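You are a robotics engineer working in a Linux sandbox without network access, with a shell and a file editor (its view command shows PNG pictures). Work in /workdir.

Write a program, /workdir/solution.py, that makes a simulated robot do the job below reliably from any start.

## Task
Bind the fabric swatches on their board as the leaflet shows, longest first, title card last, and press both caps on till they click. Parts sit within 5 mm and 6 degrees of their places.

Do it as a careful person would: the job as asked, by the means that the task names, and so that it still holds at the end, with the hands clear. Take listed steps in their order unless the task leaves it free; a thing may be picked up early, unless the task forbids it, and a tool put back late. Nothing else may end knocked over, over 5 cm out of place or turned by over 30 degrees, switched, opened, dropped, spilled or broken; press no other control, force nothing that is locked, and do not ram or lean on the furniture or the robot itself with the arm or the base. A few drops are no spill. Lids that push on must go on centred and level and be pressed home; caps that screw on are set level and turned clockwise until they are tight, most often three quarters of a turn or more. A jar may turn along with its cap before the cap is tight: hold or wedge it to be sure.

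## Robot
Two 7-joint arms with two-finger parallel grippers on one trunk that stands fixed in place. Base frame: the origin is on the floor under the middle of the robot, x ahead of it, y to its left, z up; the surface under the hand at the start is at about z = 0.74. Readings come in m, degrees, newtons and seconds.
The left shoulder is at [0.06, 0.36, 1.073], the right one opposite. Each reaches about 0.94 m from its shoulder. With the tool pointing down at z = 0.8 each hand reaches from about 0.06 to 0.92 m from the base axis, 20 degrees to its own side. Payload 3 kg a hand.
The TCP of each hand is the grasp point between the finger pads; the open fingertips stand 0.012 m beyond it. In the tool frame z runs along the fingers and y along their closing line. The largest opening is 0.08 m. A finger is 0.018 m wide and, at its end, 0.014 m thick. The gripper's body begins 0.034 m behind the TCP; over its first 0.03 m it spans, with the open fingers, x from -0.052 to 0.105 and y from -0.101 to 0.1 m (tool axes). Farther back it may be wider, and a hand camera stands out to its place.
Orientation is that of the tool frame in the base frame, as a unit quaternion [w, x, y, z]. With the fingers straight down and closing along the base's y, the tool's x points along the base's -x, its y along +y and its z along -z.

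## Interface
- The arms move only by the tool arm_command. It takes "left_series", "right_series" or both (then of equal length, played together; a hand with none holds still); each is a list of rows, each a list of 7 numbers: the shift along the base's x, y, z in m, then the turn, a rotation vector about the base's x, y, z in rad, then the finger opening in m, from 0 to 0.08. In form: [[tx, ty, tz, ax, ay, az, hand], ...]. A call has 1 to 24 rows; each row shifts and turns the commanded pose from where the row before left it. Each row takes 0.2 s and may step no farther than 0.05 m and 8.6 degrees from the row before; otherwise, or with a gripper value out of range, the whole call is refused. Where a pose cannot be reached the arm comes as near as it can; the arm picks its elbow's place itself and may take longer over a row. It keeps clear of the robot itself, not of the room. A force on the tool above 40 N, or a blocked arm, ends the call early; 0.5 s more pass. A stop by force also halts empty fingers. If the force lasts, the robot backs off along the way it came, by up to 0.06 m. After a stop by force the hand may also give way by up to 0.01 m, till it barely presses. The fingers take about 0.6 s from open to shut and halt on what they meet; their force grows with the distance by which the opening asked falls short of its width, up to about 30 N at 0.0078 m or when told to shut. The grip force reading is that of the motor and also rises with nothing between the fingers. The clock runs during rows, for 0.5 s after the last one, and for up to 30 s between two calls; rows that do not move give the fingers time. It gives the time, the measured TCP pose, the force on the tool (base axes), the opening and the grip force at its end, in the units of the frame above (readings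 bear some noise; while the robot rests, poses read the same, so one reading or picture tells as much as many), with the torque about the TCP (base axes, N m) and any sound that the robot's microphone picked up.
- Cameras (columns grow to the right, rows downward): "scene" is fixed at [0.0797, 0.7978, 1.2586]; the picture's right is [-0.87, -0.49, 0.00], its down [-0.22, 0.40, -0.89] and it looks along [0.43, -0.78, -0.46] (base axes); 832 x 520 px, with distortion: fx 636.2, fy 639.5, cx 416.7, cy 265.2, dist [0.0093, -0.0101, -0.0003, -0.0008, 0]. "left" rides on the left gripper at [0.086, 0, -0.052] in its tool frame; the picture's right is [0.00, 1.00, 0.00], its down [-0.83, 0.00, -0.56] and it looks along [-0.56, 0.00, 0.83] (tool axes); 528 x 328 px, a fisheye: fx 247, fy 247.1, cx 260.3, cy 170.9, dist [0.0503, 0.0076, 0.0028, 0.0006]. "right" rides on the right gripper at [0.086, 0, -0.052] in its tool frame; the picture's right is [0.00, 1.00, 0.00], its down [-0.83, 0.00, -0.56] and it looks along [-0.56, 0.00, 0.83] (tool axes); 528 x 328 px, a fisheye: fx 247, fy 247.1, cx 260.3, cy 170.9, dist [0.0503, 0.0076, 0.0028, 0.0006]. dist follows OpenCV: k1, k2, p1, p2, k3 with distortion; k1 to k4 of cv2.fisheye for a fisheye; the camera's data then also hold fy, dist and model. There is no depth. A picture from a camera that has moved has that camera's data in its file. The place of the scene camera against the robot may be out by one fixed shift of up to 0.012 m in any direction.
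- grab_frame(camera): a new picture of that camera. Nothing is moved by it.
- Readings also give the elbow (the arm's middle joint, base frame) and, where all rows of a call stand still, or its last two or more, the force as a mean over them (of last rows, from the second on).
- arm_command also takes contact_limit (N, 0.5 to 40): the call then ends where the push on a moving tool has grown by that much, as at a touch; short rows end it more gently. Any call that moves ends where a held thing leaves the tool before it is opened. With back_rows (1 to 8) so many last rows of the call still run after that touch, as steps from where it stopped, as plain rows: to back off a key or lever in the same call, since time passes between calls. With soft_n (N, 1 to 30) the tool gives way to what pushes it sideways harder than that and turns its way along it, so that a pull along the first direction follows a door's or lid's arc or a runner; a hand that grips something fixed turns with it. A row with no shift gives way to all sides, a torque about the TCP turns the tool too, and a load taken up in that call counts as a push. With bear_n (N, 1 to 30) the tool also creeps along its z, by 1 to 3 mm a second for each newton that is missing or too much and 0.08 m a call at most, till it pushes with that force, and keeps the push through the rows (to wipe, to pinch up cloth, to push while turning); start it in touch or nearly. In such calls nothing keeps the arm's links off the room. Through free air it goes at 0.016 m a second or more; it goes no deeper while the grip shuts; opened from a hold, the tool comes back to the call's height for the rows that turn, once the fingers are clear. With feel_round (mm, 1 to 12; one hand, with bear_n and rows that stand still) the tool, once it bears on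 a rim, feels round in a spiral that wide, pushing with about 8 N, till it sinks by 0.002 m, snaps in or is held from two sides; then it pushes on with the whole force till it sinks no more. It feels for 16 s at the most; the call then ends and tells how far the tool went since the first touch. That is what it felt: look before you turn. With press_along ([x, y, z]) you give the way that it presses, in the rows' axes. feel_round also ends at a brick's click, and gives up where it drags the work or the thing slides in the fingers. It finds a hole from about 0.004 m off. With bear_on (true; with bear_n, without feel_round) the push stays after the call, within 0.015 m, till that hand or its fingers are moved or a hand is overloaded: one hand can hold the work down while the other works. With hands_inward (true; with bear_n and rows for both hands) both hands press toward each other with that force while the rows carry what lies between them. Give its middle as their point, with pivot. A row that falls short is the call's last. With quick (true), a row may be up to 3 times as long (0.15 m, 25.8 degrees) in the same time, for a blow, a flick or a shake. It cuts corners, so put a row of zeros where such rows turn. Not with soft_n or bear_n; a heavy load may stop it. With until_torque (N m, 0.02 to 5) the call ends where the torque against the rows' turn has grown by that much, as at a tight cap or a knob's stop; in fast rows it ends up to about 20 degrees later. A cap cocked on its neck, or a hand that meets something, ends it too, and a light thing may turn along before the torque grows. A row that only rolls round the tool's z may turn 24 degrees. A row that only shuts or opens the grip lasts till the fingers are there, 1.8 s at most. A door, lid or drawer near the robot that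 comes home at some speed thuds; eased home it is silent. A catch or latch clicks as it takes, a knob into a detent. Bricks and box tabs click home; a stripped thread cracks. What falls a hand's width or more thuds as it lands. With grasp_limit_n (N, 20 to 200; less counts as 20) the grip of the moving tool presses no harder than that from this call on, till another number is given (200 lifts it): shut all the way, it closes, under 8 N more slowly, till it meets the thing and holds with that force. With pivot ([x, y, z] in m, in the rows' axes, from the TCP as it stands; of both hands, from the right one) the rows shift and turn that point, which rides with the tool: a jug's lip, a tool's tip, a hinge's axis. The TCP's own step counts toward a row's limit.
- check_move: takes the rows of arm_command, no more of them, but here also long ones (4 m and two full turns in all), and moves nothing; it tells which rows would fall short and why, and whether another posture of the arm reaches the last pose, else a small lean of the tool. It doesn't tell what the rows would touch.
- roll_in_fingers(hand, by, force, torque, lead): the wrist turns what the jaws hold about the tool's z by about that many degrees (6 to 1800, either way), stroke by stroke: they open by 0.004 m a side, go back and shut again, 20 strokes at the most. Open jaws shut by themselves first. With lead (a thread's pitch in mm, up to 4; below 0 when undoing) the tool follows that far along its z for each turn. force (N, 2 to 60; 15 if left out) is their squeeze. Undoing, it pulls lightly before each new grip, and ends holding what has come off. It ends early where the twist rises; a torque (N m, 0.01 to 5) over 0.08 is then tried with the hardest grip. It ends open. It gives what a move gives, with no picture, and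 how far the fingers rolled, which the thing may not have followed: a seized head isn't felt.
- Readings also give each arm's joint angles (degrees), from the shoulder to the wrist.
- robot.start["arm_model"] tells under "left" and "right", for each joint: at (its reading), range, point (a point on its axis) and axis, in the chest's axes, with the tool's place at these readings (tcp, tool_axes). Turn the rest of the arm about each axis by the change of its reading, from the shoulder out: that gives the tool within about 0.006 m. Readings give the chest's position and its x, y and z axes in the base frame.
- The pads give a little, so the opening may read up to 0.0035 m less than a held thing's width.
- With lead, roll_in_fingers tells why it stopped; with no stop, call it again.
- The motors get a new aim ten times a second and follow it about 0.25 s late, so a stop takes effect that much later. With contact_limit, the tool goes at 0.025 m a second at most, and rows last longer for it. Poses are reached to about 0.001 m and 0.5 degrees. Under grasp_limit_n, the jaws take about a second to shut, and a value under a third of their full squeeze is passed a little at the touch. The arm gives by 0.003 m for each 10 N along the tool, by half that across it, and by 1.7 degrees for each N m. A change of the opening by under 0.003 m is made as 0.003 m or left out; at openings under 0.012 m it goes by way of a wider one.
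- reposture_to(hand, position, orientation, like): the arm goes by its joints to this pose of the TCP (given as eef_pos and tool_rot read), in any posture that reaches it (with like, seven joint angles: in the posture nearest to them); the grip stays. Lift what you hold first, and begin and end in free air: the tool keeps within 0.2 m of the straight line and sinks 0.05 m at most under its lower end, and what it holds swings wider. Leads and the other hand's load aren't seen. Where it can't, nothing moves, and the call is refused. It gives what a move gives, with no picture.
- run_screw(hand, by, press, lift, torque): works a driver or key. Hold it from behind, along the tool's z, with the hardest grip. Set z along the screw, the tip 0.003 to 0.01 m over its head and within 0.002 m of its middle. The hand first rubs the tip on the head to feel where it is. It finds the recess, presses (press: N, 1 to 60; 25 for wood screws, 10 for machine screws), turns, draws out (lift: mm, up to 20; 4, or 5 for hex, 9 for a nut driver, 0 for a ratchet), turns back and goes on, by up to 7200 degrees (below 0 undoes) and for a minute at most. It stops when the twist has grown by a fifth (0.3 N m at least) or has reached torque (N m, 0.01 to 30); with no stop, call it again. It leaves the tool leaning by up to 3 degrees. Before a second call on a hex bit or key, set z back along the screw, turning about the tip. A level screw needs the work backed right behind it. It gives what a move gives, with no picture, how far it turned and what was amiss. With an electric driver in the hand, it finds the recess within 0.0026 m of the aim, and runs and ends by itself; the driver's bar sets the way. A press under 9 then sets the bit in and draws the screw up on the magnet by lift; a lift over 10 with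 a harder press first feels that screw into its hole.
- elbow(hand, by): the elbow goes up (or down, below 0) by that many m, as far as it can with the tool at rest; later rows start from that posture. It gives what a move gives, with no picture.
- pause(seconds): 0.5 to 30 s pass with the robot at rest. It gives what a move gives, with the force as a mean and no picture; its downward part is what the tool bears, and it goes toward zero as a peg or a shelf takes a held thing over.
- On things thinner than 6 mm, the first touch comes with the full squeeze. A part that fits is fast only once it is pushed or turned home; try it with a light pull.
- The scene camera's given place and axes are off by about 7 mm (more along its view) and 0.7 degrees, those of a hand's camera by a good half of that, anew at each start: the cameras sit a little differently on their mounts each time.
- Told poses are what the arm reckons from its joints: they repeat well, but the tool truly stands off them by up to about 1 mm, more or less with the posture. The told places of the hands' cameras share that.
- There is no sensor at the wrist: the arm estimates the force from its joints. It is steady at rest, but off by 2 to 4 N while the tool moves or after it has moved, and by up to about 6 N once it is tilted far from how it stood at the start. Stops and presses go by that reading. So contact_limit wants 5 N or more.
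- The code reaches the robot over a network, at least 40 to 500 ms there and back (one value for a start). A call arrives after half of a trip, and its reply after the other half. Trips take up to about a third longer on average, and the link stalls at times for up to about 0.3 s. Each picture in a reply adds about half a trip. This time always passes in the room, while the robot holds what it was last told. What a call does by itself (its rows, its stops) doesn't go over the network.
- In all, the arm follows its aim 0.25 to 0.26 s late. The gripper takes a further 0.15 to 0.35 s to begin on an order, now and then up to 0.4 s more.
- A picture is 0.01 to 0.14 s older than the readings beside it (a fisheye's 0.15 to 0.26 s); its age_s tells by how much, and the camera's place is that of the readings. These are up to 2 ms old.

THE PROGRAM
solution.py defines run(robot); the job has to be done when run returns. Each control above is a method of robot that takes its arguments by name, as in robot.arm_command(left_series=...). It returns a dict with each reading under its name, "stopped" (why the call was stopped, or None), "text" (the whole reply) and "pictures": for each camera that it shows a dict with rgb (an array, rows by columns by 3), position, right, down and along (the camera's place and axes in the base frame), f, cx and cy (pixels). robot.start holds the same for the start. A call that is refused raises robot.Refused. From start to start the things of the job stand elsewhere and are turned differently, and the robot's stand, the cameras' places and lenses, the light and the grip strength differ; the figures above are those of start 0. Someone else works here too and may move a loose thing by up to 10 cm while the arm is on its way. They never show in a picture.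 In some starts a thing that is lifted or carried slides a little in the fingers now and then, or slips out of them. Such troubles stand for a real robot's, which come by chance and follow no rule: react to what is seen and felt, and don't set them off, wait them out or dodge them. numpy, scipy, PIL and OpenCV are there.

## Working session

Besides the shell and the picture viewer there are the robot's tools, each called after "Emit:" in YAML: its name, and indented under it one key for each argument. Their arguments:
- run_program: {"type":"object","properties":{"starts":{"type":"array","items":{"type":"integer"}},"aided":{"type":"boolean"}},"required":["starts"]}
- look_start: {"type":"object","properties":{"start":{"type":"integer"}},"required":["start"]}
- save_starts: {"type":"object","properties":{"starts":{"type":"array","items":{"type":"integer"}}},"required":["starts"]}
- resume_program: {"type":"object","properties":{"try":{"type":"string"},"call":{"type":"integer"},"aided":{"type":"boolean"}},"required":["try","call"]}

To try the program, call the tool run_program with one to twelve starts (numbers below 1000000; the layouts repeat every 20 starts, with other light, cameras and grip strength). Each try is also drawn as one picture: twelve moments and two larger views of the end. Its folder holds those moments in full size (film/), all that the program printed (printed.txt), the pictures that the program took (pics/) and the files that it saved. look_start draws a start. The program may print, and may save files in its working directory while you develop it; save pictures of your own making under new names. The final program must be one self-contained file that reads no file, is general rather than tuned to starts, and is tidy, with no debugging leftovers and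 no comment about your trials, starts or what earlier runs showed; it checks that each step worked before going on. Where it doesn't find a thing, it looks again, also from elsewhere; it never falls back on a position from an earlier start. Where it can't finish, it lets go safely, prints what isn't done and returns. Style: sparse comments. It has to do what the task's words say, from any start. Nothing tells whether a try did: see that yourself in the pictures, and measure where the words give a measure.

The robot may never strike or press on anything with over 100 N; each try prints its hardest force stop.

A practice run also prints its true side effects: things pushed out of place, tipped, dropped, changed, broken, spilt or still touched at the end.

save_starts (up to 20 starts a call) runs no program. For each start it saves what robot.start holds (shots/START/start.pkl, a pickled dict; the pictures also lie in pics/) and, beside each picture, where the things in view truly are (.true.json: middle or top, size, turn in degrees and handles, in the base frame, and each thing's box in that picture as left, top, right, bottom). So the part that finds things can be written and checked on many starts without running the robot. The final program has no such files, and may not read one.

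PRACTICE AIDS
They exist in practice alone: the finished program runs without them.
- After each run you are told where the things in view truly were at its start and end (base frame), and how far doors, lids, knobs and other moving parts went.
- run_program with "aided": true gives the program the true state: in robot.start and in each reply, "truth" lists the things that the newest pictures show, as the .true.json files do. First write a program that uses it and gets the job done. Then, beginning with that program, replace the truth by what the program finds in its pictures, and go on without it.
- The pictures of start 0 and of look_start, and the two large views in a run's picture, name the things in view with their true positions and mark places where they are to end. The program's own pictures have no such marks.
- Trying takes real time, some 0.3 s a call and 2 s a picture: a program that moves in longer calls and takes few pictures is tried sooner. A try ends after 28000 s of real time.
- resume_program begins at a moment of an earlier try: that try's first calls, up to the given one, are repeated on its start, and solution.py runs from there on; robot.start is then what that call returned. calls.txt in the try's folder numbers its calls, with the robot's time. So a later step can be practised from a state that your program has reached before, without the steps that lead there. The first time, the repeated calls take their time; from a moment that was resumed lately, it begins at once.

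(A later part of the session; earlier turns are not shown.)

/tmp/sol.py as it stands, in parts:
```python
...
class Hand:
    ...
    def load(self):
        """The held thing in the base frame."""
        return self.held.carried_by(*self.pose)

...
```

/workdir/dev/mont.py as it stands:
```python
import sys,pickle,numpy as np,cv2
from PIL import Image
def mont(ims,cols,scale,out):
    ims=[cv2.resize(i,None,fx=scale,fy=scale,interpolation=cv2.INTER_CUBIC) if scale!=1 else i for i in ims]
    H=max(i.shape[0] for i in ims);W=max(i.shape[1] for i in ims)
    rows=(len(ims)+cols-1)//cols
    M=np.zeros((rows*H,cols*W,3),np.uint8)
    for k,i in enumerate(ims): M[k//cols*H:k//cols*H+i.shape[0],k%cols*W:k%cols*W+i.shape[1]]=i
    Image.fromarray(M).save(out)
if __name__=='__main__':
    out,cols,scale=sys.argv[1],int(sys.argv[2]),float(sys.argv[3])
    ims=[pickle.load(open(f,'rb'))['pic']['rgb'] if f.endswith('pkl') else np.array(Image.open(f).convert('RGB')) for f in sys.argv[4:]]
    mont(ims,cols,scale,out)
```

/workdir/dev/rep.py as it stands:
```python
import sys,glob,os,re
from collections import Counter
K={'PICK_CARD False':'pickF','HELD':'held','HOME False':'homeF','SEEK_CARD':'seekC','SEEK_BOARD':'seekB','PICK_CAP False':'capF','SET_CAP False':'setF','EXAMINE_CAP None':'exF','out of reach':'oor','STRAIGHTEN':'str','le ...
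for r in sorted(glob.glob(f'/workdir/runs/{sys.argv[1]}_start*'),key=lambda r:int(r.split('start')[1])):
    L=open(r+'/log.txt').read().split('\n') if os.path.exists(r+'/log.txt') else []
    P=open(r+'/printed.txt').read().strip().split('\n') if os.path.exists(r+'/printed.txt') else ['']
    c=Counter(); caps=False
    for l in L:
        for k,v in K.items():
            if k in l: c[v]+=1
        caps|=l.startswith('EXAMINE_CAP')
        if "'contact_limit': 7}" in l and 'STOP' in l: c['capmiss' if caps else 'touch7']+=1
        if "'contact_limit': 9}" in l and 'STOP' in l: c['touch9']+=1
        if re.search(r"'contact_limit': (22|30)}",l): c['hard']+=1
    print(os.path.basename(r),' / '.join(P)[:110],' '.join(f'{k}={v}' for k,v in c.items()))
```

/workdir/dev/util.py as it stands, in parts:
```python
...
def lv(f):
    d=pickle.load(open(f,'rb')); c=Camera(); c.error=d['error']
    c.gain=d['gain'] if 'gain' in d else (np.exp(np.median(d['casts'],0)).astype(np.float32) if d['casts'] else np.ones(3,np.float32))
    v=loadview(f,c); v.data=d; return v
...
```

```bash
cd /workdir; python dev/rep.py 017; sed -n '500,640p' runs/017_start12/log.txt | cut -c1-260
```

```text
017_start1 Done: all cards are bound and both caps are on. slip=1
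017_start9 Done: all cards are bound and both caps are on. seekB=1 oor=6 str=5 capmiss=1
017_start12 Done: all cards are bound and both caps are on. slip=1 seekC=3 seekB=13 held=2 put=2 oor=10 capF=5 str=5 capmiss=1
017_start15 Done: all cards are bound and both caps are on. seekB=2 homeF=1 capmiss=1
017_start16 Done: all cards are bound and both caps are on. 
017_start19 Done: all cards are bound and both caps are on. put=1 seekB=1 seekC=1 touch7=1 pickF=2
  board ([672.4, 56.6, 802.0], 175.8, 32.0, 0.9)
SEEK_BOARD None
  play r 7  -> [0.6084, 0.0721, 0.8349] hd 23 ln 5 F [1.8, -0.5, 0.3] op 0.0162 t 607.6   
  look v120.pkl
REGARD_CAP [-1.0, -0.3, -6.1]
  board ([671.2, 56.3, 802.0], 175.3, 31.8, 0.8)
  play r 4  -> [0.6704, 0.0411, 0.8216] hd 23 ln 5 F [0.1, 0.8, -0.6] op 0.0162 t 609.7   
  play r 1  -> [0.6702, 0.0412, 0.8196] hd 23 ln 5 F [0.0, 0.5, -0.5] op 0.0162 t 610.6   
  play r 1  -> [0.6713, 0.0414, 0.8186] hd 23 ln 5 F [0.0, -0.7, -1.1] op 0.0162 t 611.5   
  play r 1  -> [0.6712, 0.0414, 0.8186] hd 23 ln 5 F [0.0, -0.7, -0.9] op 0.0162 t 612.5   
  play r 1  -> [0.6707, 0.0403, 0.8193] hd 23 ln 5 F [1.4, 1.3, -0.2] op 0.0162 t 613.4   
  play r 1  -> [0.6701, 0.0413, 0.8193] hd 23 ln 5 F [1.1, 0.4, -0.8] op 0.0162 t 614.3   
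  play r 1  -> [0.6701, 0.0412, 0.8192] hd 23 ln 5 F [1.1, 0.4, -0.8] op 0.0162 t 615.3   
  play r 1  -> [0.6713, 0.0413, 0.8193] hd 23 ln 5 F [0.7, -0.5, -0.9] op 0.0162 t 616.2   
  play r 1  -> [0.6712, 0.0413, 0.8194] hd 23 ln 5 F [0.6, -0.5, -1.0] op 0.0162 t 617.1   
  look v121.pkl
REGARD_CAP [-1.0, -0.5, -7.4]
  play r 2  -> [0.6698, 0.041, 0.8229] hd 23 ln 5 F [0.3, -0.2, 0.4] op 0.0162 t 618.6   
  play r 1  -> [0.6708, 0.0411, 0.821] hd 23 ln 5 F [1.4, 0.0, 1.8] op 0.0162 t 619.5   
  look v122.pkl
REGARD_CAP [-0.9, -0.2, -7.4]
  play r 5 {'contact_limit': 7} -> [0.6708, 0.0411, 0.8111] hd 23 ln 5 F [0.6, -0.1, 1.1] op 0.0162 t 621.8   
  play r 6 {'contact_limit': 14} -> [0.6716, 0.0418, 0.8056] hd 23 ln 6 F [2.0, -0.8, 0.8] op 0.0162 t 623.9 STOP the force on the tool changed by as much as w ['heard: snap'] 
  play r 4  -> [0.6716, 0.0418, 0.8056] hd 23 ln 6 F [2.5, -0.3, 0.3] op 0.0252 t 625.6   
  play r 7  -> [0.6189, 0.018, 0.8354] hd 23 ln 6 F [-0.4, -0.6, 1.1] op 0.0252 t 627.8   
  look v123.pkl
  board None
PRESS_CAP True
SET_CAP True
  play r 19  -> [0.5796, -0.4393, 0.919] hd -35 ln 5 F [1.5, 0.1, 1.7] op 0.0252 t 632.7   
  play l 11  -> [0.4565, 0.2867, 0.8348] hd 1 ln 20 F [-0.3, 0.0, 1.9] op 0.068 t 635.9   
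  look v124.pkl
  play l 7  -> [0.4758, 0.2318, 0.835] hd 1 ln 20 F [0.2, 0.9, 3.7] op 0.068 t 638.4   
  look v125.pkl
  play l 9  -> [0.4746, 0.3419, 0.8354] hd 1 ln 20 F [-0.5, 2.8, 4.0] op 0.068 t 641.2   
  look v126.pkl
EXAMINE_CAP at [520.3, 286.8, 747.9] dome -180/0 sup 0.89 | err [0.3, -0.2, -0.1] true tilt 0 yaw 109
PLAN_CAP left hd 20 lean 5 op 0.034 off [0.0, 0.0, 6.3]
  play l 9  -> [0.4723, 0.2688, 0.8391] hd 20 ln 5 F [-0.8, 0.6, 0.9] op 0.0342 t 646.0   
  look v127.pkl
  play l 3  -> [0.5025, 0.2813, 0.8385] hd 20 ln 5 F [-1.3, -0.1, 2.3] op 0.0342 t 647.5   ['left hand out of reach, approached as far as the arm can: row 2 (row 2: joint 5, 6 at its end (1 is at the shoulder); short by 0.018 m and 0.0 degrees)']
PICK_CAP False
STRAIGHTEN left
  play l 11  -> [0.5018, 0.281, 0.8459] hd 20 ln 6 F [-0.5, -0.3, 2.5] op 0.0342 t 648.4   ['left hand out of reach, approached as far as the arm can: row 1 (row 1: joint 5, 6 at its end (1 is at the shoulder); short by 0.02 m and 1.0 degrees)']
  play l 11  -> [0.4571, 0.2858, 0.8354] hd 1 ln 20 F [1.3, 0.4, 3.2] op 0.0342 t 656.4   
  look v128.pkl
  play l 7  -> [0.4778, 0.2314, 0.8343] hd 1 ln 20 F [-1.2, 0.3, 3.0] op 0.0342 t 659.0   
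  look v129.pkl
  play l 9  -> [0.4753, 0.341, 0.8356] hd 1 ln 20 F [-0.4, 1.1, 4.0] op 0.0342 t 661.9   
  look v130.pkl
EXAMINE_CAP at [520.2, 286.8, 747.8] dome -180/0 sup 0.84 | err [0.2, -0.2, -0.2] true tilt 0 yaw 109
PLAN_CAP left hd 20 lean 5 op 0.034 off [0.0, 0.0, 6.3]
  play l 9  -> [0.4717, 0.269, 0.8404] hd 20 ln 5 F [0.5, 0.2, 3.0] op 0.0342 t 666.6   
  look v131.pkl
  play l 3  -> [0.5029, 0.2818, 0.8383] hd 20 ln 5 F [-2.8, -0.8, 0.7] op 0.0342 t 668.1   ['left hand out of reach, approached as far as the arm can: row 2 (row 2: joint 5, 6 at its end (1 is at the shoulder); short by 0.018 m and 1.0 degrees)']
PICK_CAP False
STRAIGHTEN left
  play l 11  -> [0.5008, 0.2815, 0.8459] hd 20 ln 6 F [-1.2, 0.7, 1.0] op 0.0342 t 669.1   ['left hand out of reach, approached as far as the arm can: row 1 (row 1: joint 5, 6 at its end (1 is at the shoulder); short by 0.02 m and 1.0 degrees)']
  play l 11  -> [0.4566, 0.286, 0.8351] hd 1 ln 20 F [-2.1, 0.7, 4.3] op 0.0342 t 677.0   
  look v132.pkl
  play l 7  -> [0.4765, 0.2312, 0.8345] hd 1 ln 20 F [-0.2, 1.7, 4.8] op 0.0342 t 679.6   
  look v133.pkl
  play l 9  -> [0.4755, 0.3401, 0.8355] hd 1 ln 20 F [-2.1, 0.5, 4.6] op 0.0342 t 682.5   
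  look v134.pkl
EXAMINE_CAP at [520.1, 286.7, 748.0] dome -180/0 sup 0.80 | err [0.1, -0.3, 0.0] true tilt 0 yaw 109
PLAN_CAP left hd -10 lean 5 op 0.034 off [0.0, 0.0, 6.3]
  play l 9  -> [0.4692, 0.2955, 0.8395] hd -10 ln 5 F [-0.2, 0.5, 2.5] op 0.0342 t 686.5   
  look v135.pkl
  play l 3  -> [0.5132, 0.2883, 0.8382] hd -10 ln 6 F [-0.4, 0.0, 1.2] op 0.0342 t 688.1   ['left hand out of reach, approached as far as the arm can: row 2 (row 2: joint 5, 6 at its end (1 is at the shoulder); short by 0.008 m and 0.0 degrees)']
PICK_CAP False
STRAIGHTEN left
  play l 13  -> [0.5115, 0.2882, 0.8468] hd -10 ln 6 F [0.3, 0.3, 0.3] op 0.0342 t 689.1   ['left hand out of reach, approached as far as the arm can: row 1 (row 1: joint 5, 6 at its end (1 is at the shoulder); short by 0.02 m and 1.0 degrees)']
  play l 11  -> [0.457, 0.286, 0.8352] hd 1 ln 20 F [-0.2, 0.8, 3.3] op 0.0342 t 697.0   
  look v136.pkl
  play l 7  -> [0.4771, 0.2308, 0.835] hd 1 ln 20 F [-0.3, 0.6, 0.9] op 0.0342 t 699.4   
  look v137.pkl
  play l 9  -> [0.475, 0.3418, 0.8351] hd 1 ln 20 F [-0.8, 0.0, 4.4] op 0.0342 t 702.3   
  look v138.pkl
EXAMINE_CAP at [520.2, 286.6, 748.2] dome -180/0 sup 0.83 | err [0.2, -0.4, 0.2] true tilt 0 yaw 109
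PLAN_CAP left hd 0 lean 5 op 0.034 off [0.0, 0.0, 6.3]
  play l 9  -> [0.4685, 0.2855, 0.8395] hd 0 ln 5 F [-2.0, 0.3, 2.1] op 0.0342 t 706.3   
  look v139.pkl
  play l 3  -> [0.5104, 0.2871, 0.8384] hd 0 ln 5 F [-0.1, 2.1, 1.2] op 0.0342 t 707.8   ['left hand out of reach, approached as far as the arm can: row 2 (row 2: joint 5, 6 at its end (1 is at the shoulder); short by 0.01 m and 0.0 degrees)']
PICK_CAP False
STRAIGHTEN left
  play l 11  -> [0.5086, 0.2874, 0.8461] hd 0 ln 6 F [0.0, 1.0, 1.9] op 0.0342 t 708.7   ['left hand out of reach, approached as far as the arm can: row 1 (row 1: joint 5, 6 at its end (1 is at the shoulder); short by 0.02 m and 1.0 degrees)']
  play l 11  -> [0.4566, 0.2859, 0.8355] hd 1 ln 20 F [-0.2, 0.0, 4.4] op 0.0342 t 716.6   
  look v140.pkl
  play l 7  -> [0.4765, 0.2315, 0.8344] hd 1 ln 20 F [-0.6, 2.0, 3.2] op 0.0342 t 719.1   
  look v141.pkl
  play l 9  -> [0.4748, 0.3406, 0.8353] hd 1 ln 20 F [-2.0, 2.4, 2.0] op 0.0342 t 722.0   
  look v142.pkl
EXAMINE_CAP at [520.0, 286.6, 748.1] dome -180/0 sup 0.84 | err [-0.0, -0.4, 0.1] true tilt 0 yaw 109
PLAN_CAP left hd 10 lean 5 op 0.034 off [0.0, 0.0, 6.3]
  play l 9  -> [0.4699, 0.2776, 0.8396] hd 10 ln 5 F [-1.0, 2.0, 2.7] op 0.0342 t 725.9   
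  look v143.pkl
  play l 3  -> [0.5101, 0.2857, 0.8385] hd 10 ln 5 F [-1.2, 1.7, 1.7] op 0.0342 t 727.4   ['left hand out of reach, approached as far as the arm can: row 2 (row 2: joint 5, 6 at its end (1 is at the shoulder); short by 0.01 m and 1.0 degrees)']
PICK_CAP False
STRAIGHTEN left
  play l 11  -> [0.5087, 0.2859, 0.8467] hd 10 ln 6 F [0.0, 1.4, 0.7] op 0.0342 t 728.3   ['left hand out of reach, approached as far as the arm can: row 1 (row 1: joint 5, 6 at its end (1 is at the shoulder); short by 0.02 m and 1.0 degrees)']
  play l 11  -> [0.4574, 0.2857, 0.8349] hd 1 ln 20 F [-2.3, 1.2, 1.2] op 0.0342 t 736.1   
  look v144.pkl
  play l 7  -> [0.4768, 0.2308, 0.8351] hd 1 ln 20 F [-0.4, -0.6, 3.1] op 0.0342 t 738.6   
  look v145.pkl
  play l 9  -> [0.476, 0.3403, 0.8356] hd 1 ln 20 F [1.2, 1.0, 5.2] op 0.0342 t 741.5   
  look v146.pkl
EXAMINE_CAP at [520.3, 286.9, 748.1] dome -180/0 sup 0.84 | err [0.3, -0.1, 0.1] true tilt 0 yaw 109
PLAN_CAP left hd 30 lean 5 op 0.034 off [0.0, 0.0, 6.3]
  play l 11  -> [0.475, 0.2612, 0.8401] hd 30 ln 5 F [0.1, -1.0, 1.5] op 0.0342 t 745.8   
  look v147.pkl
  play l 3  -> [0.5201, 0.2868, 0.8398] hd 30 ln 5 F [-1.7, 0.6, 1.3] op 0.0342 t 747.5   
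  play l 3 {'contact_limit': 9} -> [0.52, 0.2871, 0.7789] hd 30 ln 5 F [-2.2, 0.2, 1.8] op 0.0342 t 750.8   
  look v148.pkl
  play l 7 {'contact_limit': 9} -> [0.5204, 0.2868, 0.7542] hd 30 ln 5 F [-1.3, -0.2, 1.6] op 0.0342 t 753.9   
  play l 4 {'grasp_limit_n': 25} -> [0.5199, 0.2864, 0.7544] hd 30 ln 5 F [-0.5, -0.2, 1.4] op 0.0158 t 756.2   
  look v149.pkl
  play l 4  -> [0.52, 0.287, 0.8402] hd 30 ln 5 F [-0.7, 1.1, -0.4] op 0.0158 t 758.1   
PICK_CAP True
  play l 13  -> [0.716, 0.006, 0.8351] hd 95 ln 5 F [-0.2, -0.7, 1.2] op 0.0158 t 761.5   
  look v150.pkl
REGARD_CAP [1.3, -0.4, -5.4]
  board ([672.6, 57.9, 802.0], 176.0, 32.0, 0.9)
  play l 4  -> [0.6731, 0.0735, 0.8212] hd 95 ln 5 F [-0.1, -0.1, 4.0] op 0.0158 t 763.4   
  play l 1  -> [0.6738, 0.0717, 0.8183] hd 95 ln 5 F [-0.5, 1.6, 4.0] op 0.0158 t 764.4   
  play l 1  -> [0.6735, 0.073, 0.8183] hd 95 ln 5 F [-0.3, 1.8, 3.4] op 0.0158 t 765.3   
  play l 1  -> [0.6735, 0.073, 0.8183] hd 95 ln 5 F [-0.4, 1.9, 3.4] op 0.0158 t 766.2   
  play l 1  -> [0.6735, 0.073, 0.8183] hd 95 ln 5 F [-0.4, 1.8, 3.4] op 0.0158 t 767.1   
  play l 1  -> [0.6738, 0.072, 0.8192] hd 95 ln 5 F [-0.2, 1.9, 3.5] op 0.0158 t 768.1   
  play l 1  -> [0.6731, 0.0728, 0.8182] hd 95 ln 5 F [-0.1, 1.1, 3.7] op 0.0158 t 769.0   
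  play l 1  -> [0.6731, 0.0727, 0.8182] hd 95 ln 5 F [-0.3, 1.1, 4.0] op 0.0158 t 769.9   
  look v151.pkl
REGARD_CAP [1.9, -1.2, -5.4]
  play l 2  -> [0.6726, 0.0715, 0.8214] hd 95 ln 5 F [0.1, 2.6, 2.8] op 0.0158 t 771.4   
  play l 1  -> [0.6724, 0.0725, 0.8183] hd 95 ln 5 F [-0.9, 1.9, 3.6] op 0.0158 t 772.3   
  play l 1  -> [0.6725, 0.0712, 0.8183] hd 95 ln 5 F [-1.1, 2.2, 3.3] op 0.0158 t 773.2   
  play l 1  -> [0.6724, 0.0713, 0.8183] hd 95 ln 5 F [-1.2, 2.3, 3.4] op 0.0158 t 774.2   
  play l 1  -> [0.6734, 0.073, 0.8185] hd 95 ln 5 F [-2.2, 1.4, 2.8] op 0.0158 t 775.1   
  play l 1  -> [0.6733, 0.0729, 0.8185] hd 95 ln 5 F [-2.3, 1.5, 2.7] op 0.0158 t 776.0   
  play l 1  -> [0.6725, 0.0712, 0.8185] hd 95 ln 5 F [-0.9, 1.7, 2.3] op 0.0158 t 777.0   
  play l 1  -> [0.6726, 0.0712, 0.8185] hd 95 ln 5 F [-1.0, 1.6, 2.4] op 0.0158 t 777.9   
  play l 1  -> [0.6723, 0.0725, 0.8183] hd 95 ln 5 F [-0.7, 1.6, 2.7] op 0.0158 t 778.9   
```

```bash
cd /workdir; cat > /tmp/j.py <<'E'
import sys,pickle,glob
import numpy as np
r=sys.argv[1]
for i in range(int(sys.argv[2]),int(sys.argv[3])):
    d=pickle.load(open(f'{r}/v{i:03d}.pkl','rb')); h=d['cam']
    print(i,h,d[h+'_eef_pos'],d[h+'_joint angles'],d[h+'_elbow'])
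E
python /tmp/j.py runs/017_start12 123 149; grep -n -B3 -A3 "out of reach" runs/017_start9/log.txt | cut -c1-270
```

```text
123 right [0.6189, 0.018, 0.8354] [47.7, 38.5, -14.5, 102.3, 13.3, 35.4, -177.1] [0.2499, -0.1821, 1.27]
124 left [0.4565, 0.2867, 0.8348] [20.5, 11.6, -21.6, 147.5, -112.4, -4.4, -65.9] [0.2009, 0.3399, 1.367]
125 left [0.4758, 0.2318, 0.835] [33.9, 13.2, -27.0, 148.8, -83.1, -2.8, -87.0] [0.2, 0.311, 1.3639]
126 left [0.4746, 0.3419, 0.8354] [3.4, 13.5, -13.3, 144.0, -117.5, -6.6, -69.3] [0.212, 0.3699, 1.3619]
127 left [0.4723, 0.2688, 0.8391] [45.0, 30.4, -39.6, 122.3, -149.0, -32.8, 4.1] [0.2491, 0.2448, 1.3132]
128 left [0.4571, 0.2858, 0.8354] [16.8, 11.2, -17.9, 147.9, -111.5, -3.6, -66.9] [0.1999, 0.3441, 1.3681]
129 left [0.4778, 0.2314, 0.8343] [25.4, 12.9, -18.6, 147.8, -86.8, -1.2, -83.8] [0.2039, 0.3209, 1.364]
130 left [0.4753, 0.341, 0.8356] [2.3, 13.3, -12.0, 144.1, -117.4, -6.3, -69.2] [0.212, 0.371, 1.362]
131 left [0.4717, 0.269, 0.8404] [45.0, 30.0, -39.8, 122.7, -148.7, -32.7, 3.5] [0.248, 0.2469, 1.3152]
132 left [0.4566, 0.286, 0.8351] [14.6, 10.7, -15.9, 149.0, -107.4, -2.7, -72.0] [0.1982, 0.347, 1.3692]
133 left [0.4765, 0.2312, 0.8345] [25.3, 12.5, -18.3, 148.5, -84.7, -0.6, -86.4] [0.202, 0.3219, 1.365]
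134 left [0.4755, 0.3401, 0.8355] [3.8, 13.1, -13.6, 145.0, -113.1, -6.1, -74.1] [0.211, 0.3688, 1.3629]
135 left [0.4692, 0.2955, 0.8395] [42.3, 29.2, -43.0, 126.1, -140.8, -32.6, -39.6] [0.251, 0.262, 1.319]
136 left [0.457, 0.286, 0.8352] [17.5, 11.2, -18.8, 148.3, -109.1, -3.6, -69.6] [0.199, 0.344, 1.3681]
137 left [0.4771, 0.2308, 0.835] [25.2, 12.5, -18.2, 148.5, -84.1, -0.9, -86.9] [0.2021, 0.3221, 1.3651]
138 left [0.475, 0.3418, 0.8351] [1.7, 13.2, -11.8, 144.8, -114.3, -6.1, -73.0] [0.2111, 0.3721, 1.3621]
139 left [0.4685, 0.2855, 0.8395] [45.6, 29.9, -44.7, 126.0, -140.6, -32.6, -27.8] [0.247, 0.2519, 1.3181]
140 left [0.4566, 0.2859, 0.8355] [17.0, 11.0, -18.4, 148.5, -108.7, -3.7, -70.2] [0.199, 0.3449, 1.3678]
141 left [0.4765, 0.2315, 0.8344] [27.8, 12.8, -21.1, 148.5, -84.2, -1.7, -86.5] [0.2018, 0.318, 1.3641]
142 left [0.4748, 0.3406, 0.8353] [2.3, 13.2, -12.4, 144.9, -113.7, -6.3, -73.4] [0.2109, 0.3719, 1.3621]
143 left [0.4699, 0.2776, 0.8396] [45.9, 30.2, -42.8, 124.3, -144.5, -32.8, -12.2] [0.2468, 0.247, 1.3159]
144 left [0.4574, 0.2857, 0.8349] [16.5, 11.1, -17.6, 148.2, -109.6, -3.2, -68.9] [0.1989, 0.3451, 1.368]
145 left [0.4768, 0.2308, 0.8351] [24.1, 12.4, -17.1, 148.4, -85.0, -0.6, -86.1] [0.2019, 0.3231, 1.3649]
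146 left [0.476, 0.3403, 0.8356] [3.6, 13.4, -13.3, 144.4, -115.2, -6.3, -71.7] [0.2119, 0.37, 1.3621]
147 left [0.475, 0.2612, 0.8401] [6.0, 7.3, 6.2, 153.1, -14.3, 16.6, -124.1] [0.1801, 0.338, 1.3758]
148 left [0.52, 0.2871, 0.7789] [6.2, 22.3, 0.7, 144.0, -19.7, 10.1, -123.8] [0.2551, 0.3382, 1.334]
354-  look v080.pkl
355-  board ([787.3, 11.3, 802.0], -2.0, 32.3, 0.8)
356-SEEK_BOARD None
357:  play r 7  -> [0.816, 0.0216, 0.8658] hd -122 ln -14 F [1.4, -0.3, 0.6] op 0.0156 t 394.3   ['right hand out of reach, approached as far as the arm can: row 3 (row 3: the arm is stretched; short by 0.022 m and 0.0 degrees)']
358-STRAIGHTEN right
359-  play r 20  -> [0.5798, -0.4402, 0.9196] hd -35 ln 5 F [2.7, 1.7, 0.6] op 0.0156 t 399.2   
360:  play r 19  -> [0.8213, -0.0116, 0.8474] hd -114 ln -12 F [1.8, 0.9, 2.6] op 0.0156 t 404.5   ['right hand out of reach, approached as far as the arm can: row 15 (row 15: the arm is stretched; short by 0.018 m and 3.0 degrees)']
361-  look v081.pkl
362-REGARD_CAP [-0.3, 1.2, -8.4]
363-  board ([787.1, 9.5, 802.0], -1.7, 32.0, 0.9)
--
377-  look v083.pkl
378-REGARD_CAP [-2.4, 0.5, -8.4]
379-  play r 5 {'contact_limit': 7} -> [0.7867, 0.0251, 0.8171] hd -122 ln -13 F [-0.4, 0.5, 6.2] op 0.0156 t 418.0   
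380:  play r 7  -> [0.811, 0.0264, 0.8362] hd -122 ln -13 F [0.5, 0.8, 2.5] op 0.0156 t 419.5   ['right hand out of reach, approached as far as the arm can: row 3 (row 3: the arm is stretched; short by 0.006 m and 0.0 degrees)']
381-STRAIGHTEN right
382-  play r 21  -> [0.5806, -0.4402, 0.9191] hd -35 ln 5 F [2.3, -0.8, 2.4] op 0.0156 t 424.7   
383:  play r 19  -> [0.8204, -0.0125, 0.8475] hd -114 ln -12 F [0.8, -1.2, 0.4] op 0.0156 t 429.8   ['right hand out of reach, approached as far as the arm can: row 15 (row 15: the arm is stretched; short by 0.018 m and 3.0 degrees)']
384-  look v084.pkl
385-REGARD_CAP [-1.1, 0.7, -8.4]
386-  board ([787.2, 10.5, 802.0], -1.9, 32.0, 0.9)
--
396-  look v085.pkl
397-REGARD_CAP [-1.8, 0.5, -8.4]
398-  play r 5 {'contact_limit': 7} -> [0.7859, 0.0243, 0.8173] hd -122 ln -13 F [1.6, 0.4, 1.1] op 0.0156 t 441.2 STOP the force on the tool changed by as much as w  
399:  play r 7  -> [0.8114, 0.0272, 0.8407] hd -122 ln -14 F [0.5, 3.3, 1.1] op 0.0156 t 443.0   ['right hand out of reach, approached as far as the arm can: row 3 (row 3: the arm is stretched; short by 0.006 m and 0.0 degrees)']
400-STRAIGHTEN right
401-  play r 21  -> [0.5788, -0.4397, 0.9194] hd -35 ln 5 F [1.7, 1.3, 1.9] op 0.0156 t 448.0   
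402:  play r 19  -> [0.8213, -0.0122, 0.8474] hd -114 ln -12 F [0.6, -0.1, 0.0] op 0.0156 t 453.2   ['right hand out of reach, approached as far as the arm can: row 15 (row 15: the arm is stretched; short by 0.018 m and 3.0 degrees)']
403-  look v086.pkl
404-REGARD_CAP [-1.9, 0.6, -8.5]
405-  board ([787.4, 11.0, 802.0], -2.0, 32.4, 0.9)
```

```bash
cd /workdir; python - <<'E'
import pickle
d=pickle.load(open('shots/0/start.pkl','rb'))
import pprint
pprint.pprint(d['arm_model'],width=200)
E
```

```text
{'left': {'at': [21.26, 6.33, 6.36, 120.55, -0.88, 53.15, 28.15],
          'axis': [[0.0, 0.0, -1.0], [0.3625, 0.932, 0.0], [-0.1028, 0.04, -0.9939], [0.463, 0.8863, -0.0122], [-0.7059, 0.377, 0.5996], [0.4712, 0.882, 0.0001], [-0.0003, 0.0, 1.0]],
          'point': [[0.06, 0.36, 0.0], [0.06, 0.36, 0.0], [0.0925, 0.3474, 0.3141], [0.1651, 0.3093, 0.305], [0.4804, 0.1423, 0.1408], [0.4804, 0.1423, 0.1408], [0.5581, 0.1009, 0.0338]],
          'range': [[-164.0, 164.0], [-99.0, 99.0], [-164.0, 164.0], [6.0, 174.0], [-164.0, 164.0], [-33.0, 179.0], [-209.0, 119.0]],
          'slides': [False, False, False, False, False, False, False],
          'tcp': [0.5581, 0.1009, -0.0662],
          'tool_axes': [[-1.0, -0.0008, -0.0003], [-0.0007, 1.0, 0.0], [0.0003, 0.0, -1.0]]},
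 'right': {'at': [1.06, -19.19, 4.78, 151.76, 2.15, 47.41, 4.19],
           'axis': [[0.0, 0.0, 1.0], [-0.0186, 0.9998, 0.0], [-0.3286, -0.0061, 0.9445], [-0.0972, 0.9949, -0.0274], [0.7339, 0.053, -0.6772], [-0.0719, 0.9974, 0.0002], [-0.0006, 0.0002, -1.0]],
           'point': [[0.06, -0.36, 0.0], [0.06, -0.36, 0.0], [-0.0438, -0.3619, 0.2984], [0.0337, -0.3536, 0.3255], [0.371, -0.3262, 0.1261], [0.371, -0.3262, 0.1261], [0.4587, -0.3198, 0.0191]],
           'range': [[-164.0, 164.0], [-99.0, 99.0], [-164.0, 164.0], [6.0, 174.0], [-164.0, 164.0], [-33.0, 179.0], [-209.0, 119.0]],
           'slides': [False, False, False, False, False, False, False],
           'tcp': [0.4586, -0.3198, -0.0809],
           'tool_axes': [[-1.0, 0.0011, 0.0006], [0.0011, 1.0, 0.0002], [-0.0006, 0.0002, -1.0]]}}
```

```bash
cd /workdir; sed -n '325,420p' runs/017_start9/log.txt | cut -c1-200; echo ======; grep -n -B12 "SEEK_BOARD" runs/017_start15/log.txt | cut -c1-200; grep -n -B22 -A22 "HOME False" runs/017_start15/log.txt | cut -c1-200
```

```text
  play r 7  -> [0.7526, 0.0117, 0.8296] hd -3 ln 20 F [2.7, 0.2, 1.4] op 0.0675 t 348.0   
  look v072.pkl
  board ([786.7, 10.7, 802.0], -2.5, 32.2, 0.8)
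SHOWS_CARD_HOME True
  play r 19  -> [0.5801, -0.4413, 0.9202] hd -35 ln 5 F [1.4, 0.4, 0.1] op 0.0675 t 352.9   
  play l 17  -> [0.7304, 0.0208, 0.8352] hd -16 ln 20 F [0.7, 1.2, 0.9] op 0.0685 t 357.0   
  look v073.pkl
  play l 7  -> [0.7334, -0.0366, 0.8353] hd -16 ln 20 F [1.4, -0.4, 0.4] op 0.0685 t 359.5   
  look v074.pkl
  play l 9  -> [0.763, 0.0687, 0.8346] hd -16 ln 20 F [0.2, -0.1, -1.1] op 0.0685 t 362.3   
  look v075.pkl
EXAMINE_CAP at [812.0, -86.1, 748.1] dome -180/0 sup 0.93 | err [-0.0, -0.1, 0.1] true tilt 0 yaw 92
PLAN_CAP right hd -200 lean -14 op 0.034 off [0.0, 0.0, 7.4]
  play l 17  -> [0.5798, 0.44, 0.9201] hd 35 ln 5 F [0.7, -1.1, -1.1] op 0.0685 t 367.9   
  play r 25  -> [0.8368, -0.095, 0.8407] hd -200 ln -14 F [0.3, 0.8, 2.7] op 0.0335 t 374.3   
  look v076.pkl
  play r 2  -> [0.8118, -0.0871, 0.8411] hd -200 ln -14 F [2.7, 1.0, 1.4] op 0.0335 t 375.8   
  play r 3 {'contact_limit': 9} -> [0.8121, -0.0865, 0.7802] hd -200 ln -14 F [2.7, 2.1, 2.4] op 0.0335 t 379.1   
  look v077.pkl
  play r 7 {'contact_limit': 9} -> [0.812, -0.0867, 0.7553] hd -200 ln -14 F [2.7, 1.3, 1.9] op 0.0335 t 382.2   
  play r 4 {'grasp_limit_n': 25} -> [0.812, -0.0866, 0.7555] hd -200 ln -14 F [2.7, 1.4, 1.9] op 0.0156 t 384.5   
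  look v078.pkl
  play r 4  -> [0.8114, -0.0865, 0.8402] hd -200 ln -14 F [2.8, 0.5, 0.9] op 0.0156 t 386.4   
PICK_CAP True
  play r 15  -> [0.7792, 0.0741, 0.835] hd -122 ln -14 F [2.1, 1.9, 0.3] op 0.0156 t 390.1   
  look v079.pkl
REGARD_CAP [-0.6, 0.6, -7.6]
  board None
  play r 6  -> [0.7873, 0.0121, 0.8897] hd -122 ln -14 F [1.4, -0.2, 0.8] op 0.0156 t 392.4   
  look v080.pkl
  board ([787.3, 11.3, 802.0], -2.0, 32.3, 0.8)
SEEK_BOARD None
  play r 7  -> [0.816, 0.0216, 0.8658] hd -122 ln -14 F [1.4, -0.3, 0.6] op 0.0156 t 394.3   ['right hand out of reach, approached as far as the arm can: row 3 (row 3: the arm is stretched; short by 0
STRAIGHTEN right
  play r 20  -> [0.5798, -0.4402, 0.9196] hd -35 ln 5 F [2.7, 1.7, 0.6] op 0.0156 t 399.2   
  play r 19  -> [0.8213, -0.0116, 0.8474] hd -114 ln -12 F [1.8, 0.9, 2.6] op 0.0156 t 404.5   ['right hand out of reach, approached as far as the arm can: row 15 (row 15: the arm is stretched; short 
  look v081.pkl
REGARD_CAP [-0.3, 1.2, -8.4]
  board ([787.1, 9.5, 802.0], -1.7, 32.0, 0.9)
  play r 3  -> [0.7866, 0.0248, 0.8246] hd -122 ln -14 F [-0.6, 1.5, 0.0] op 0.0156 t 406.3   
  play r 1  -> [0.7861, 0.0253, 0.8213] hd -122 ln -14 F [-0.3, 2.3, -0.6] op 0.0156 t 407.2   
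  play r 1  -> [0.7865, 0.0261, 0.8214] hd -122 ln -14 F [-0.6, 1.5, 0.4] op 0.0156 t 408.1   
  play r 1  -> [0.7865, 0.0263, 0.8216] hd -122 ln -14 F [-0.3, 1.4, 0.5] op 0.0156 t 409.0   
  play r 1  -> [0.7864, 0.0251, 0.8217] hd -122 ln -13 F [-0.8, 1.5, 0.6] op 0.0156 t 410.0   
  play r 1  -> [0.7865, 0.025, 0.8216] hd -122 ln -13 F [-1.0, 1.5, 0.7] op 0.0156 t 410.9   
  play r 1  -> [0.7858, 0.0262, 0.8208] hd -122 ln -14 F [-0.1, 1.2, 1.0] op 0.0156 t 411.8   
  play r 1  -> [0.7858, 0.0261, 0.8208] hd -122 ln -14 F [-0.2, 1.2, 0.9] op 0.0156 t 412.7   
  play r 1  -> [0.7865, 0.0252, 0.8218] hd -122 ln -14 F [-0.7, 1.1, 0.7] op 0.0156 t 413.6   
  look v082.pkl
REGARD_CAP [-1.8, 0.6, -8.4]
  play r 2  -> [0.7859, 0.0245, 0.8239] hd -122 ln -13 F [0.4, 1.4, 0.5] op 0.0156 t 415.0   
  play r 1  -> [0.786, 0.0245, 0.8218] hd -122 ln -13 F [0.2, 1.5, 0.9] op 0.0156 t 416.0   
  look v083.pkl
REGARD_CAP [-2.4, 0.5, -8.4]
  play r 5 {'contact_limit': 7} -> [0.7867, 0.0251, 0.8171] hd -122 ln -13 F [-0.4, 0.5, 6.2] op 0.0156 t 418.0   
  play r 7  -> [0.811, 0.0264, 0.8362] hd -122 ln -13 F [0.5, 0.8, 2.5] op 0.0156 t 419.5   ['right hand out of reach, approached as far as the arm can: row 3 (row 3: the arm is stretched; short by 0.
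STRAIGHTEN right
  play r 21  -> [0.5806, -0.4402, 0.9191] hd -35 ln 5 F [2.3, -0.8, 2.4] op 0.0156 t 424.7   
  play r 19  -> [0.8204, -0.0125, 0.8475] hd -114 ln -12 F [0.8, -1.2, 0.4] op 0.0156 t 429.8   ['right hand out of reach, approached as far as the arm can: row 15 (row 15: the arm is stretched; short
  look v084.pkl
REGARD_CAP [-1.1, 0.7, -8.4]
  board ([787.2, 10.5, 802.0], -1.9, 32.0, 0.9)
  play r 3  -> [0.7856, 0.0232, 0.8244] hd -122 ln -14 F [0.5, 0.9, 0.0] op 0.0156 t 431.8   
  play r 1  -> [0.7855, 0.0248, 0.8218] hd -122 ln -14 F [0.9, 0.7, 0.6] op 0.0156 t 432.7   
  play r 1  -> [0.7863, 0.0237, 0.8213] hd -122 ln -13 F [1.1, 1.1, 1.7] op 0.0156 t 433.6   
  play r 1  -> [0.7845, 0.0239, 0.8215] hd -122 ln -13 F [1.0, 1.2, 1.4] op 0.0156 t 434.6   
  play r 1  -> [0.7857, 0.0242, 0.8213] hd -122 ln -13 F [1.0, 1.7, 0.4] op 0.0156 t 435.5   
  play r 1  -> [0.7856, 0.0243, 0.8212] hd -122 ln -13 F [1.0, 1.7, 0.1] op 0.0156 t 436.4   
  play r 1  -> [0.7848, 0.0237, 0.8212] hd -122 ln -13 F [0.8, 1.8, 0.1] op 0.0156 t 437.3   
  play r 1  -> [0.7847, 0.0237, 0.8209] hd -122 ln -13 F [0.8, 1.7, -0.1] op 0.0156 t 438.2   
  play r 1  -> [0.7853, 0.0242, 0.8214] hd -122 ln -13 F [0.9, 1.1, 0.3] op 0.0156 t 439.1   
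  look v085.pkl
REGARD_CAP [-1.8, 0.5, -8.4]
  play r 5 {'contact_limit': 7} -> [0.7859, 0.0243, 0.8173] hd -122 ln -13 F [1.6, 0.4, 1.1] op 0.0156 t 441.2 STOP the force on the tool changed by as much as w  
  play r 7  -> [0.8114, 0.0272, 0.8407] hd -122 ln -14 F [0.5, 3.3, 1.1] op 0.0156 t 443.0   ['right hand out of reach, approached as far as the arm can: row 3 (row 3: the arm is stretched; short by 0
STRAIGHTEN right
  play r 21  -> [0.5788, -0.4397, 0.9194] hd -35 ln 5 F [1.7, 1.3, 1.9] op 0.0156 t 448.0   
  play r 19  -> [0.8213, -0.0122, 0.8474] hd -114 ln -12 F [0.6, -0.1, 0.0] op 0.0156 t 453.2   ['right hand out of reach, approached as far as the arm can: row 15 (row 15: the arm is stretched; short
  look v086.pkl
REGARD_CAP [-1.9, 0.6, -8.5]
  board ([787.4, 11.0, 802.0], -2.0, 32.4, 0.9)
  play r 3  -> [0.7876, 0.0268, 0.8247] hd -122 ln -14 F [1.2, 0.5, -1.0] op 0.0156 t 455.1   
  play r 1  -> [0.7873, 0.0276, 0.8214] hd -122 ln -14 F [1.4, 1.2, 0.1] op 0.0156 t 456.0   
  play r 1  -> [0.7878, 0.0265, 0.8212] hd -122 ln -14 F [1.2, 0.9, -0.1] op 0.0156 t 456.9   
  play r 1  -> [0.7871, 0.0275, 0.8213] hd -122 ln -14 F [0.7, 0.5, -0.2] op 0.0156 t 457.9   
  play r 1  -> [0.7871, 0.0274, 0.8212] hd -122 ln -14 F [0.6, 0.5, -0.2] op 0.0156 t 458.8   
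  play r 1  -> [0.7871, 0.0274, 0.8212] hd -122 ln -14 F [0.6, 0.5, -0.2] op 0.0156 t 459.7   
  play r 1  -> [0.7876, 0.0264, 0.8212] hd -122 ln -14 F [0.6, 0.7, 0.2] op 0.0156 t 460.6   
  play r 1  -> [0.7878, 0.0276, 0.8213] hd -122 ln -14 F [0.5, 0.1, 0.0] op 0.0156 t 461.5   
  play r 1  -> [0.7882, 0.0274, 0.8218] hd -122 ln -14 F [0.2, 0.0, -0.2] op 0.0156 t 462.4   
  look v087.pkl
REGARD_CAP [-1.4, 0.5, -8.4]
  play r 2  -> [0.7875, 0.0281, 0.8239] hd -122 ln -14 F [-0.4, 1.4, 1.2] op 0.0156 t 463.9   
  play r 1  -> [0.7872, 0.0281, 0.8215] hd -122 ln -14 F [0.4, 2.4, 0.3] op 0.0156 t 464.8   
  play r 1  -> [0.7882, 0.027, 0.8216] hd -122 ln -14 F [0.1, 2.8, 0.0] op 0.0156 t 465.7   
  play r 1  -> [0.7882, 0.0285, 0.8212] hd -122 ln -14 F [0.2, 2.6, 0.9] op 0.0156 t 466.6   
======
162-  play r 4 {'grasp_limit_n': 20} -> [0.6637, -0.264, 0.7586] hd 13 ln -4 F [-0.8, 1.7, -0.1] op 0.0554 t 193.8   
163-  play r 4  -> [0.6634, -0.2637, 0.8391] hd 13 ln -4 F [-0.8, 1.8, -0.3] op 0.0554 t 195.1   
164-PICK_CARD True
165-  look v039.pkl
166-REGARD_CARD pos [-35.1, -0.3, 4.5] lean -7.2 roll -0.2 yaw 0.5
167-  play r 31  -> [0.6942, 0.1029, 0.8317] hd -174 ln -7 F [-1.2, 2.1, -0.1] op 0.0554 t 202.7   
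168-  look v040.pkl
169-REGARD_CARD pos [-33.4, 0.1, 3.8] lean -6.3 roll -0.4 yaw 0.1
170-  board None
171-  play r 6  -> [0.6443, 0.0985, 0.8896] hd -174 ln -7 F [1.5, 2.9, 0.9] op 0.0554 t 204.6   
172-  look v041.pkl
173-  board ([627.9, 96.2, 802.0], -174.6, 32.0, 0.6)
174:SEEK_BOARD None
175-  play r 5  -> [0.6937, 0.1025, 0.8311] hd -175 ln -6 F [-1.2, 1.6, 0.9] op 0.0554 t 206.4   
176-  look v042.pkl
177-REGARD_CARD pos [-33.5, 0.1, 3.7] lean -6.2 roll -0.5 yaw 0.1
178-  board None
179-  play r 6  -> [0.6465, 0.0989, 0.8903] hd -175 ln -6 F [-0.9, 0.8, 0.6] op 0.0554 t 208.4   
180-  look v043.pkl
181-  board ([627.6, 96.9, 802.0], -174.7, 32.0, 0.6)
182:SEEK_BOARD None
178-  board None
179-  play r 6  -> [0.6465, 0.0989, 0.8903] hd -175 ln -6 F [-0.9, 0.8, 0.6] op 0.0554 t 208.4   
180-  look v043.pkl
181-  board ([627.6, 96.9, 802.0], -174.7, 32.0, 0.6)
182-SEEK_BOARD None
183-  play r 5  -> [0.6929, 0.1028, 0.8299] hd -174 ln -6 F [-0.9, 1.4, 1.1] op 0.0554 t 210.1   
184-  look v044.pkl
185-REGARD_CARD pos [-32.5, 0.3, 4.7] lean -9.9 roll -0.1 yaw -0.1
186-  board ([628.2, 96.5, 802.0], -174.8, 32.3, 0.3)
187-  play r 2  -> [0.6604, 0.0992, 0.8172] hd -175 ln -10 F [0.8, 0.2, -0.7] op 0.0554 t 211.3   
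188-  play r 1  -> [0.6606, 0.0994, 0.8151] hd -175 ln -10 F [-0.9, 1.4, -0.4] op 0.0554 t 212.1   
189-  look v045.pkl
190-REGARD_CARD pos [-32.6, -0.1, 4.8] lean -10.1 roll -0.0 yaw -0.0
191-  play r 8 {'contact_limit': 7} -> [0.6612, 0.0995, 0.7812] hd -175 ln -10 F [-0.9, 2.2, 1.5] op 0.0554 t 214.4   
192-  look v046.pkl
193-REGARD_CARD pos [-32.8, -0.0, 4.8] lean -10.2 roll 0.0 yaw 0.1
194-  play r 4  -> [0.6612, 0.0996, 0.7815] hd -175 ln -10 F [-0.9, 2.3, 1.5] op 0.0684 t 217.1   
195-  play r 3  -> [0.6606, 0.0991, 0.8248] hd -175 ln -10 F [0.4, 1.4, -0.1] op 0.0684 t 218.3   
196-THREAD_CARD 
197-  play r 7  -> [0.6905, 0.1023, 0.8301] hd -175 ln -10 F [0.4, 0.8, 0.1] op 0.0684 t 220.3   
198-  look v047.pkl
199-  board ([628.7, 96.3, 802.0], 5.5, 32.8, 0.6)
200:SHOWS_CARD_HOME False
201-  play r 7  -> [0.6909, 0.1025, 0.8306] hd -175 ln -10 F [-0.1, -0.5, 0.9] op 0.0684 t 222.5   
202-  look v048.pkl
203-  board None
204-SHOWS_CARD_HOME True
205-PLAN_CARD 4 left pos [-58.0, -0.0, 2.0] lean 20.0 roll 0.0 yaw -0.0 op 0.072 at [838.7, 481.7, 756.0] yaw 3 pitch 0 roll 0 sup 0.96 | err [-1.2, 1.8, 0.5] true tilt 0
206-  play r 27  -> [0.5802, -0.4412, 0.9194] hd -35 ln 5 F [-0.2, 1.2, 2.1] op 0.0684 t 229.5   
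207-  play l 11  -> [0.7806, 0.479, 0.8298] hd 3 ln 20 F [0.0, 0.0, 1.0] op 0.0723 t 232.3   
208-  look v049.pkl
209-  play l 3 {'contact_limit': 9} -> [0.7814, 0.4784, 0.7866] hd 3 ln 20 F [0.3, -0.7, 0.5] op 0.0723 t 235.3   
210-  look v050.pkl
211-  play l 7 {'contact_limit': 9} -> [0.7817, 0.4781, 0.758] hd 3 ln 20 F [-0.1, -1.0, -0.3] op 0.0723 t 238.5   
212-  play l 4 {'grasp_limit_n': 20} -> [0.7816, 0.4781, 0.7579] hd 3 ln 20 F [0.0, -1.0, -0.3] op 0.0554 t 240.8   
213-  play l 4  -> [0.782, 0.4787, 0.8397] hd 3 ln 20 F [1.4, -1.0, -0.7] op 0.0554 t 242.2   
214-PICK_CARD True
215-  look v051.pkl
216-REGARD_CARD pos [-57.8, -0.6, 0.6] lean 20.5 roll 0.1 yaw 0.5
217-  play l 31  -> [0.7178, 0.1058, 0.8273] hd 186 ln 20 F [1.2, 0.3, 0.6] op 0.0554 t 249.7   
218-  look v052.pkl
219-REGARD_CARD pos [-58.0, 1.4, 1.4] lean 24.6 roll 1.1 yaw 0.3
220-  board ([626.6, 97.6, 802.0], -174.7, 32.7, 0.7)
221-  play l 3  -> [0.6837, 0.1021, 0.8143] hd 186 ln 25 F [2.1, -0.4, -0.1] op 0.0554 t 251.1   
222-  play l 1  -> [0.6854, 0.1014, 0.8115] hd 186 ln 25 F [1.5, 0.1, -0.1] op 0.0554 t 251.9   
```

```bash
cd /workdir; grep -n "board None" -B3 runs/017_start12/log.txt | grep -E "look|REGARD" | head -40; cat > /tmp/m1.py <<'E'
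import sys; sys.path.insert(0,'/workdir/dev')
from util import *
fs=['017_start9/v079','017_start15/v040','017_start15/v047','017_start15/v048','017_start12/v117','017_start12/v118']
ims=[(255*(lv(f'/workdir/runs/{f}.pkl').rgb/255)**0.8).astype(np.uint8) for f in fs]
mont(ims,2,1.6,'/tmp/m.png')
E
python /tmp/m1.py
```

```text
34-  look v015.pkl
163-  look v041.pkl
179-  look v045.pkl
180-REGARD_CARD pos [-33.5, -0.0, 1.7] lean -12.0 roll -0.3 yaw -0.1
187-  look v047.pkl
188-REGARD_CARD pos [-33.4, 0.4, 1.4] lean -12.0 roll -0.3 yaw -0.1
195-  look v049.pkl
196-REGARD_CARD pos [-33.2, 0.2, 1.4] lean -12.0 roll -0.3 yaw -0.2
203-  look v051.pkl
204-REGARD_CARD pos [-33.3, 0.2, 1.5] lean -12.0 roll -0.5 yaw -0.1
211-  look v053.pkl
212-REGARD_CARD pos [-33.5, 0.1, 1.4] lean -11.8 roll -0.3 yaw 0.0
219-  look v055.pkl
220-REGARD_CARD pos [-33.5, 0.1, 1.4] lean -11.9 roll -0.4 yaw -0.2
381-  look v090.pkl
382-REGARD_CARD pos [-34.1, 0.5, 2.8] lean -12.7 roll -0.2 yaw -0.0
389-  look v092.pkl
390-REGARD_CARD pos [-34.3, 0.4, 2.9] lean -12.8 roll -0.3 yaw -0.2
397-  look v094.pkl
398-REGARD_CARD pos [-34.0, 0.1, 2.9] lean -12.9 roll -0.1 yaw 0.2
405-  look v096.pkl
406-REGARD_CARD pos [-33.8, 0.3, 3.0] lean -13.0 roll -0.5 yaw -0.2
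413-  look v098.pkl
414-REGARD_CARD pos [-33.9, 0.0, 3.0] lean -13.1 roll -0.1 yaw 0.2
421-  look v100.pkl
422-REGARD_CARD pos [-34.0, 0.2, 3.2] lean -9.1 roll -0.4 yaw -0.3
492-  look v117.pkl
493-REGARD_CAP [-0.4, -0.5, -6.1]
496-  look v118.pkl
525-  look v123.pkl
674-  look v156.pkl
```

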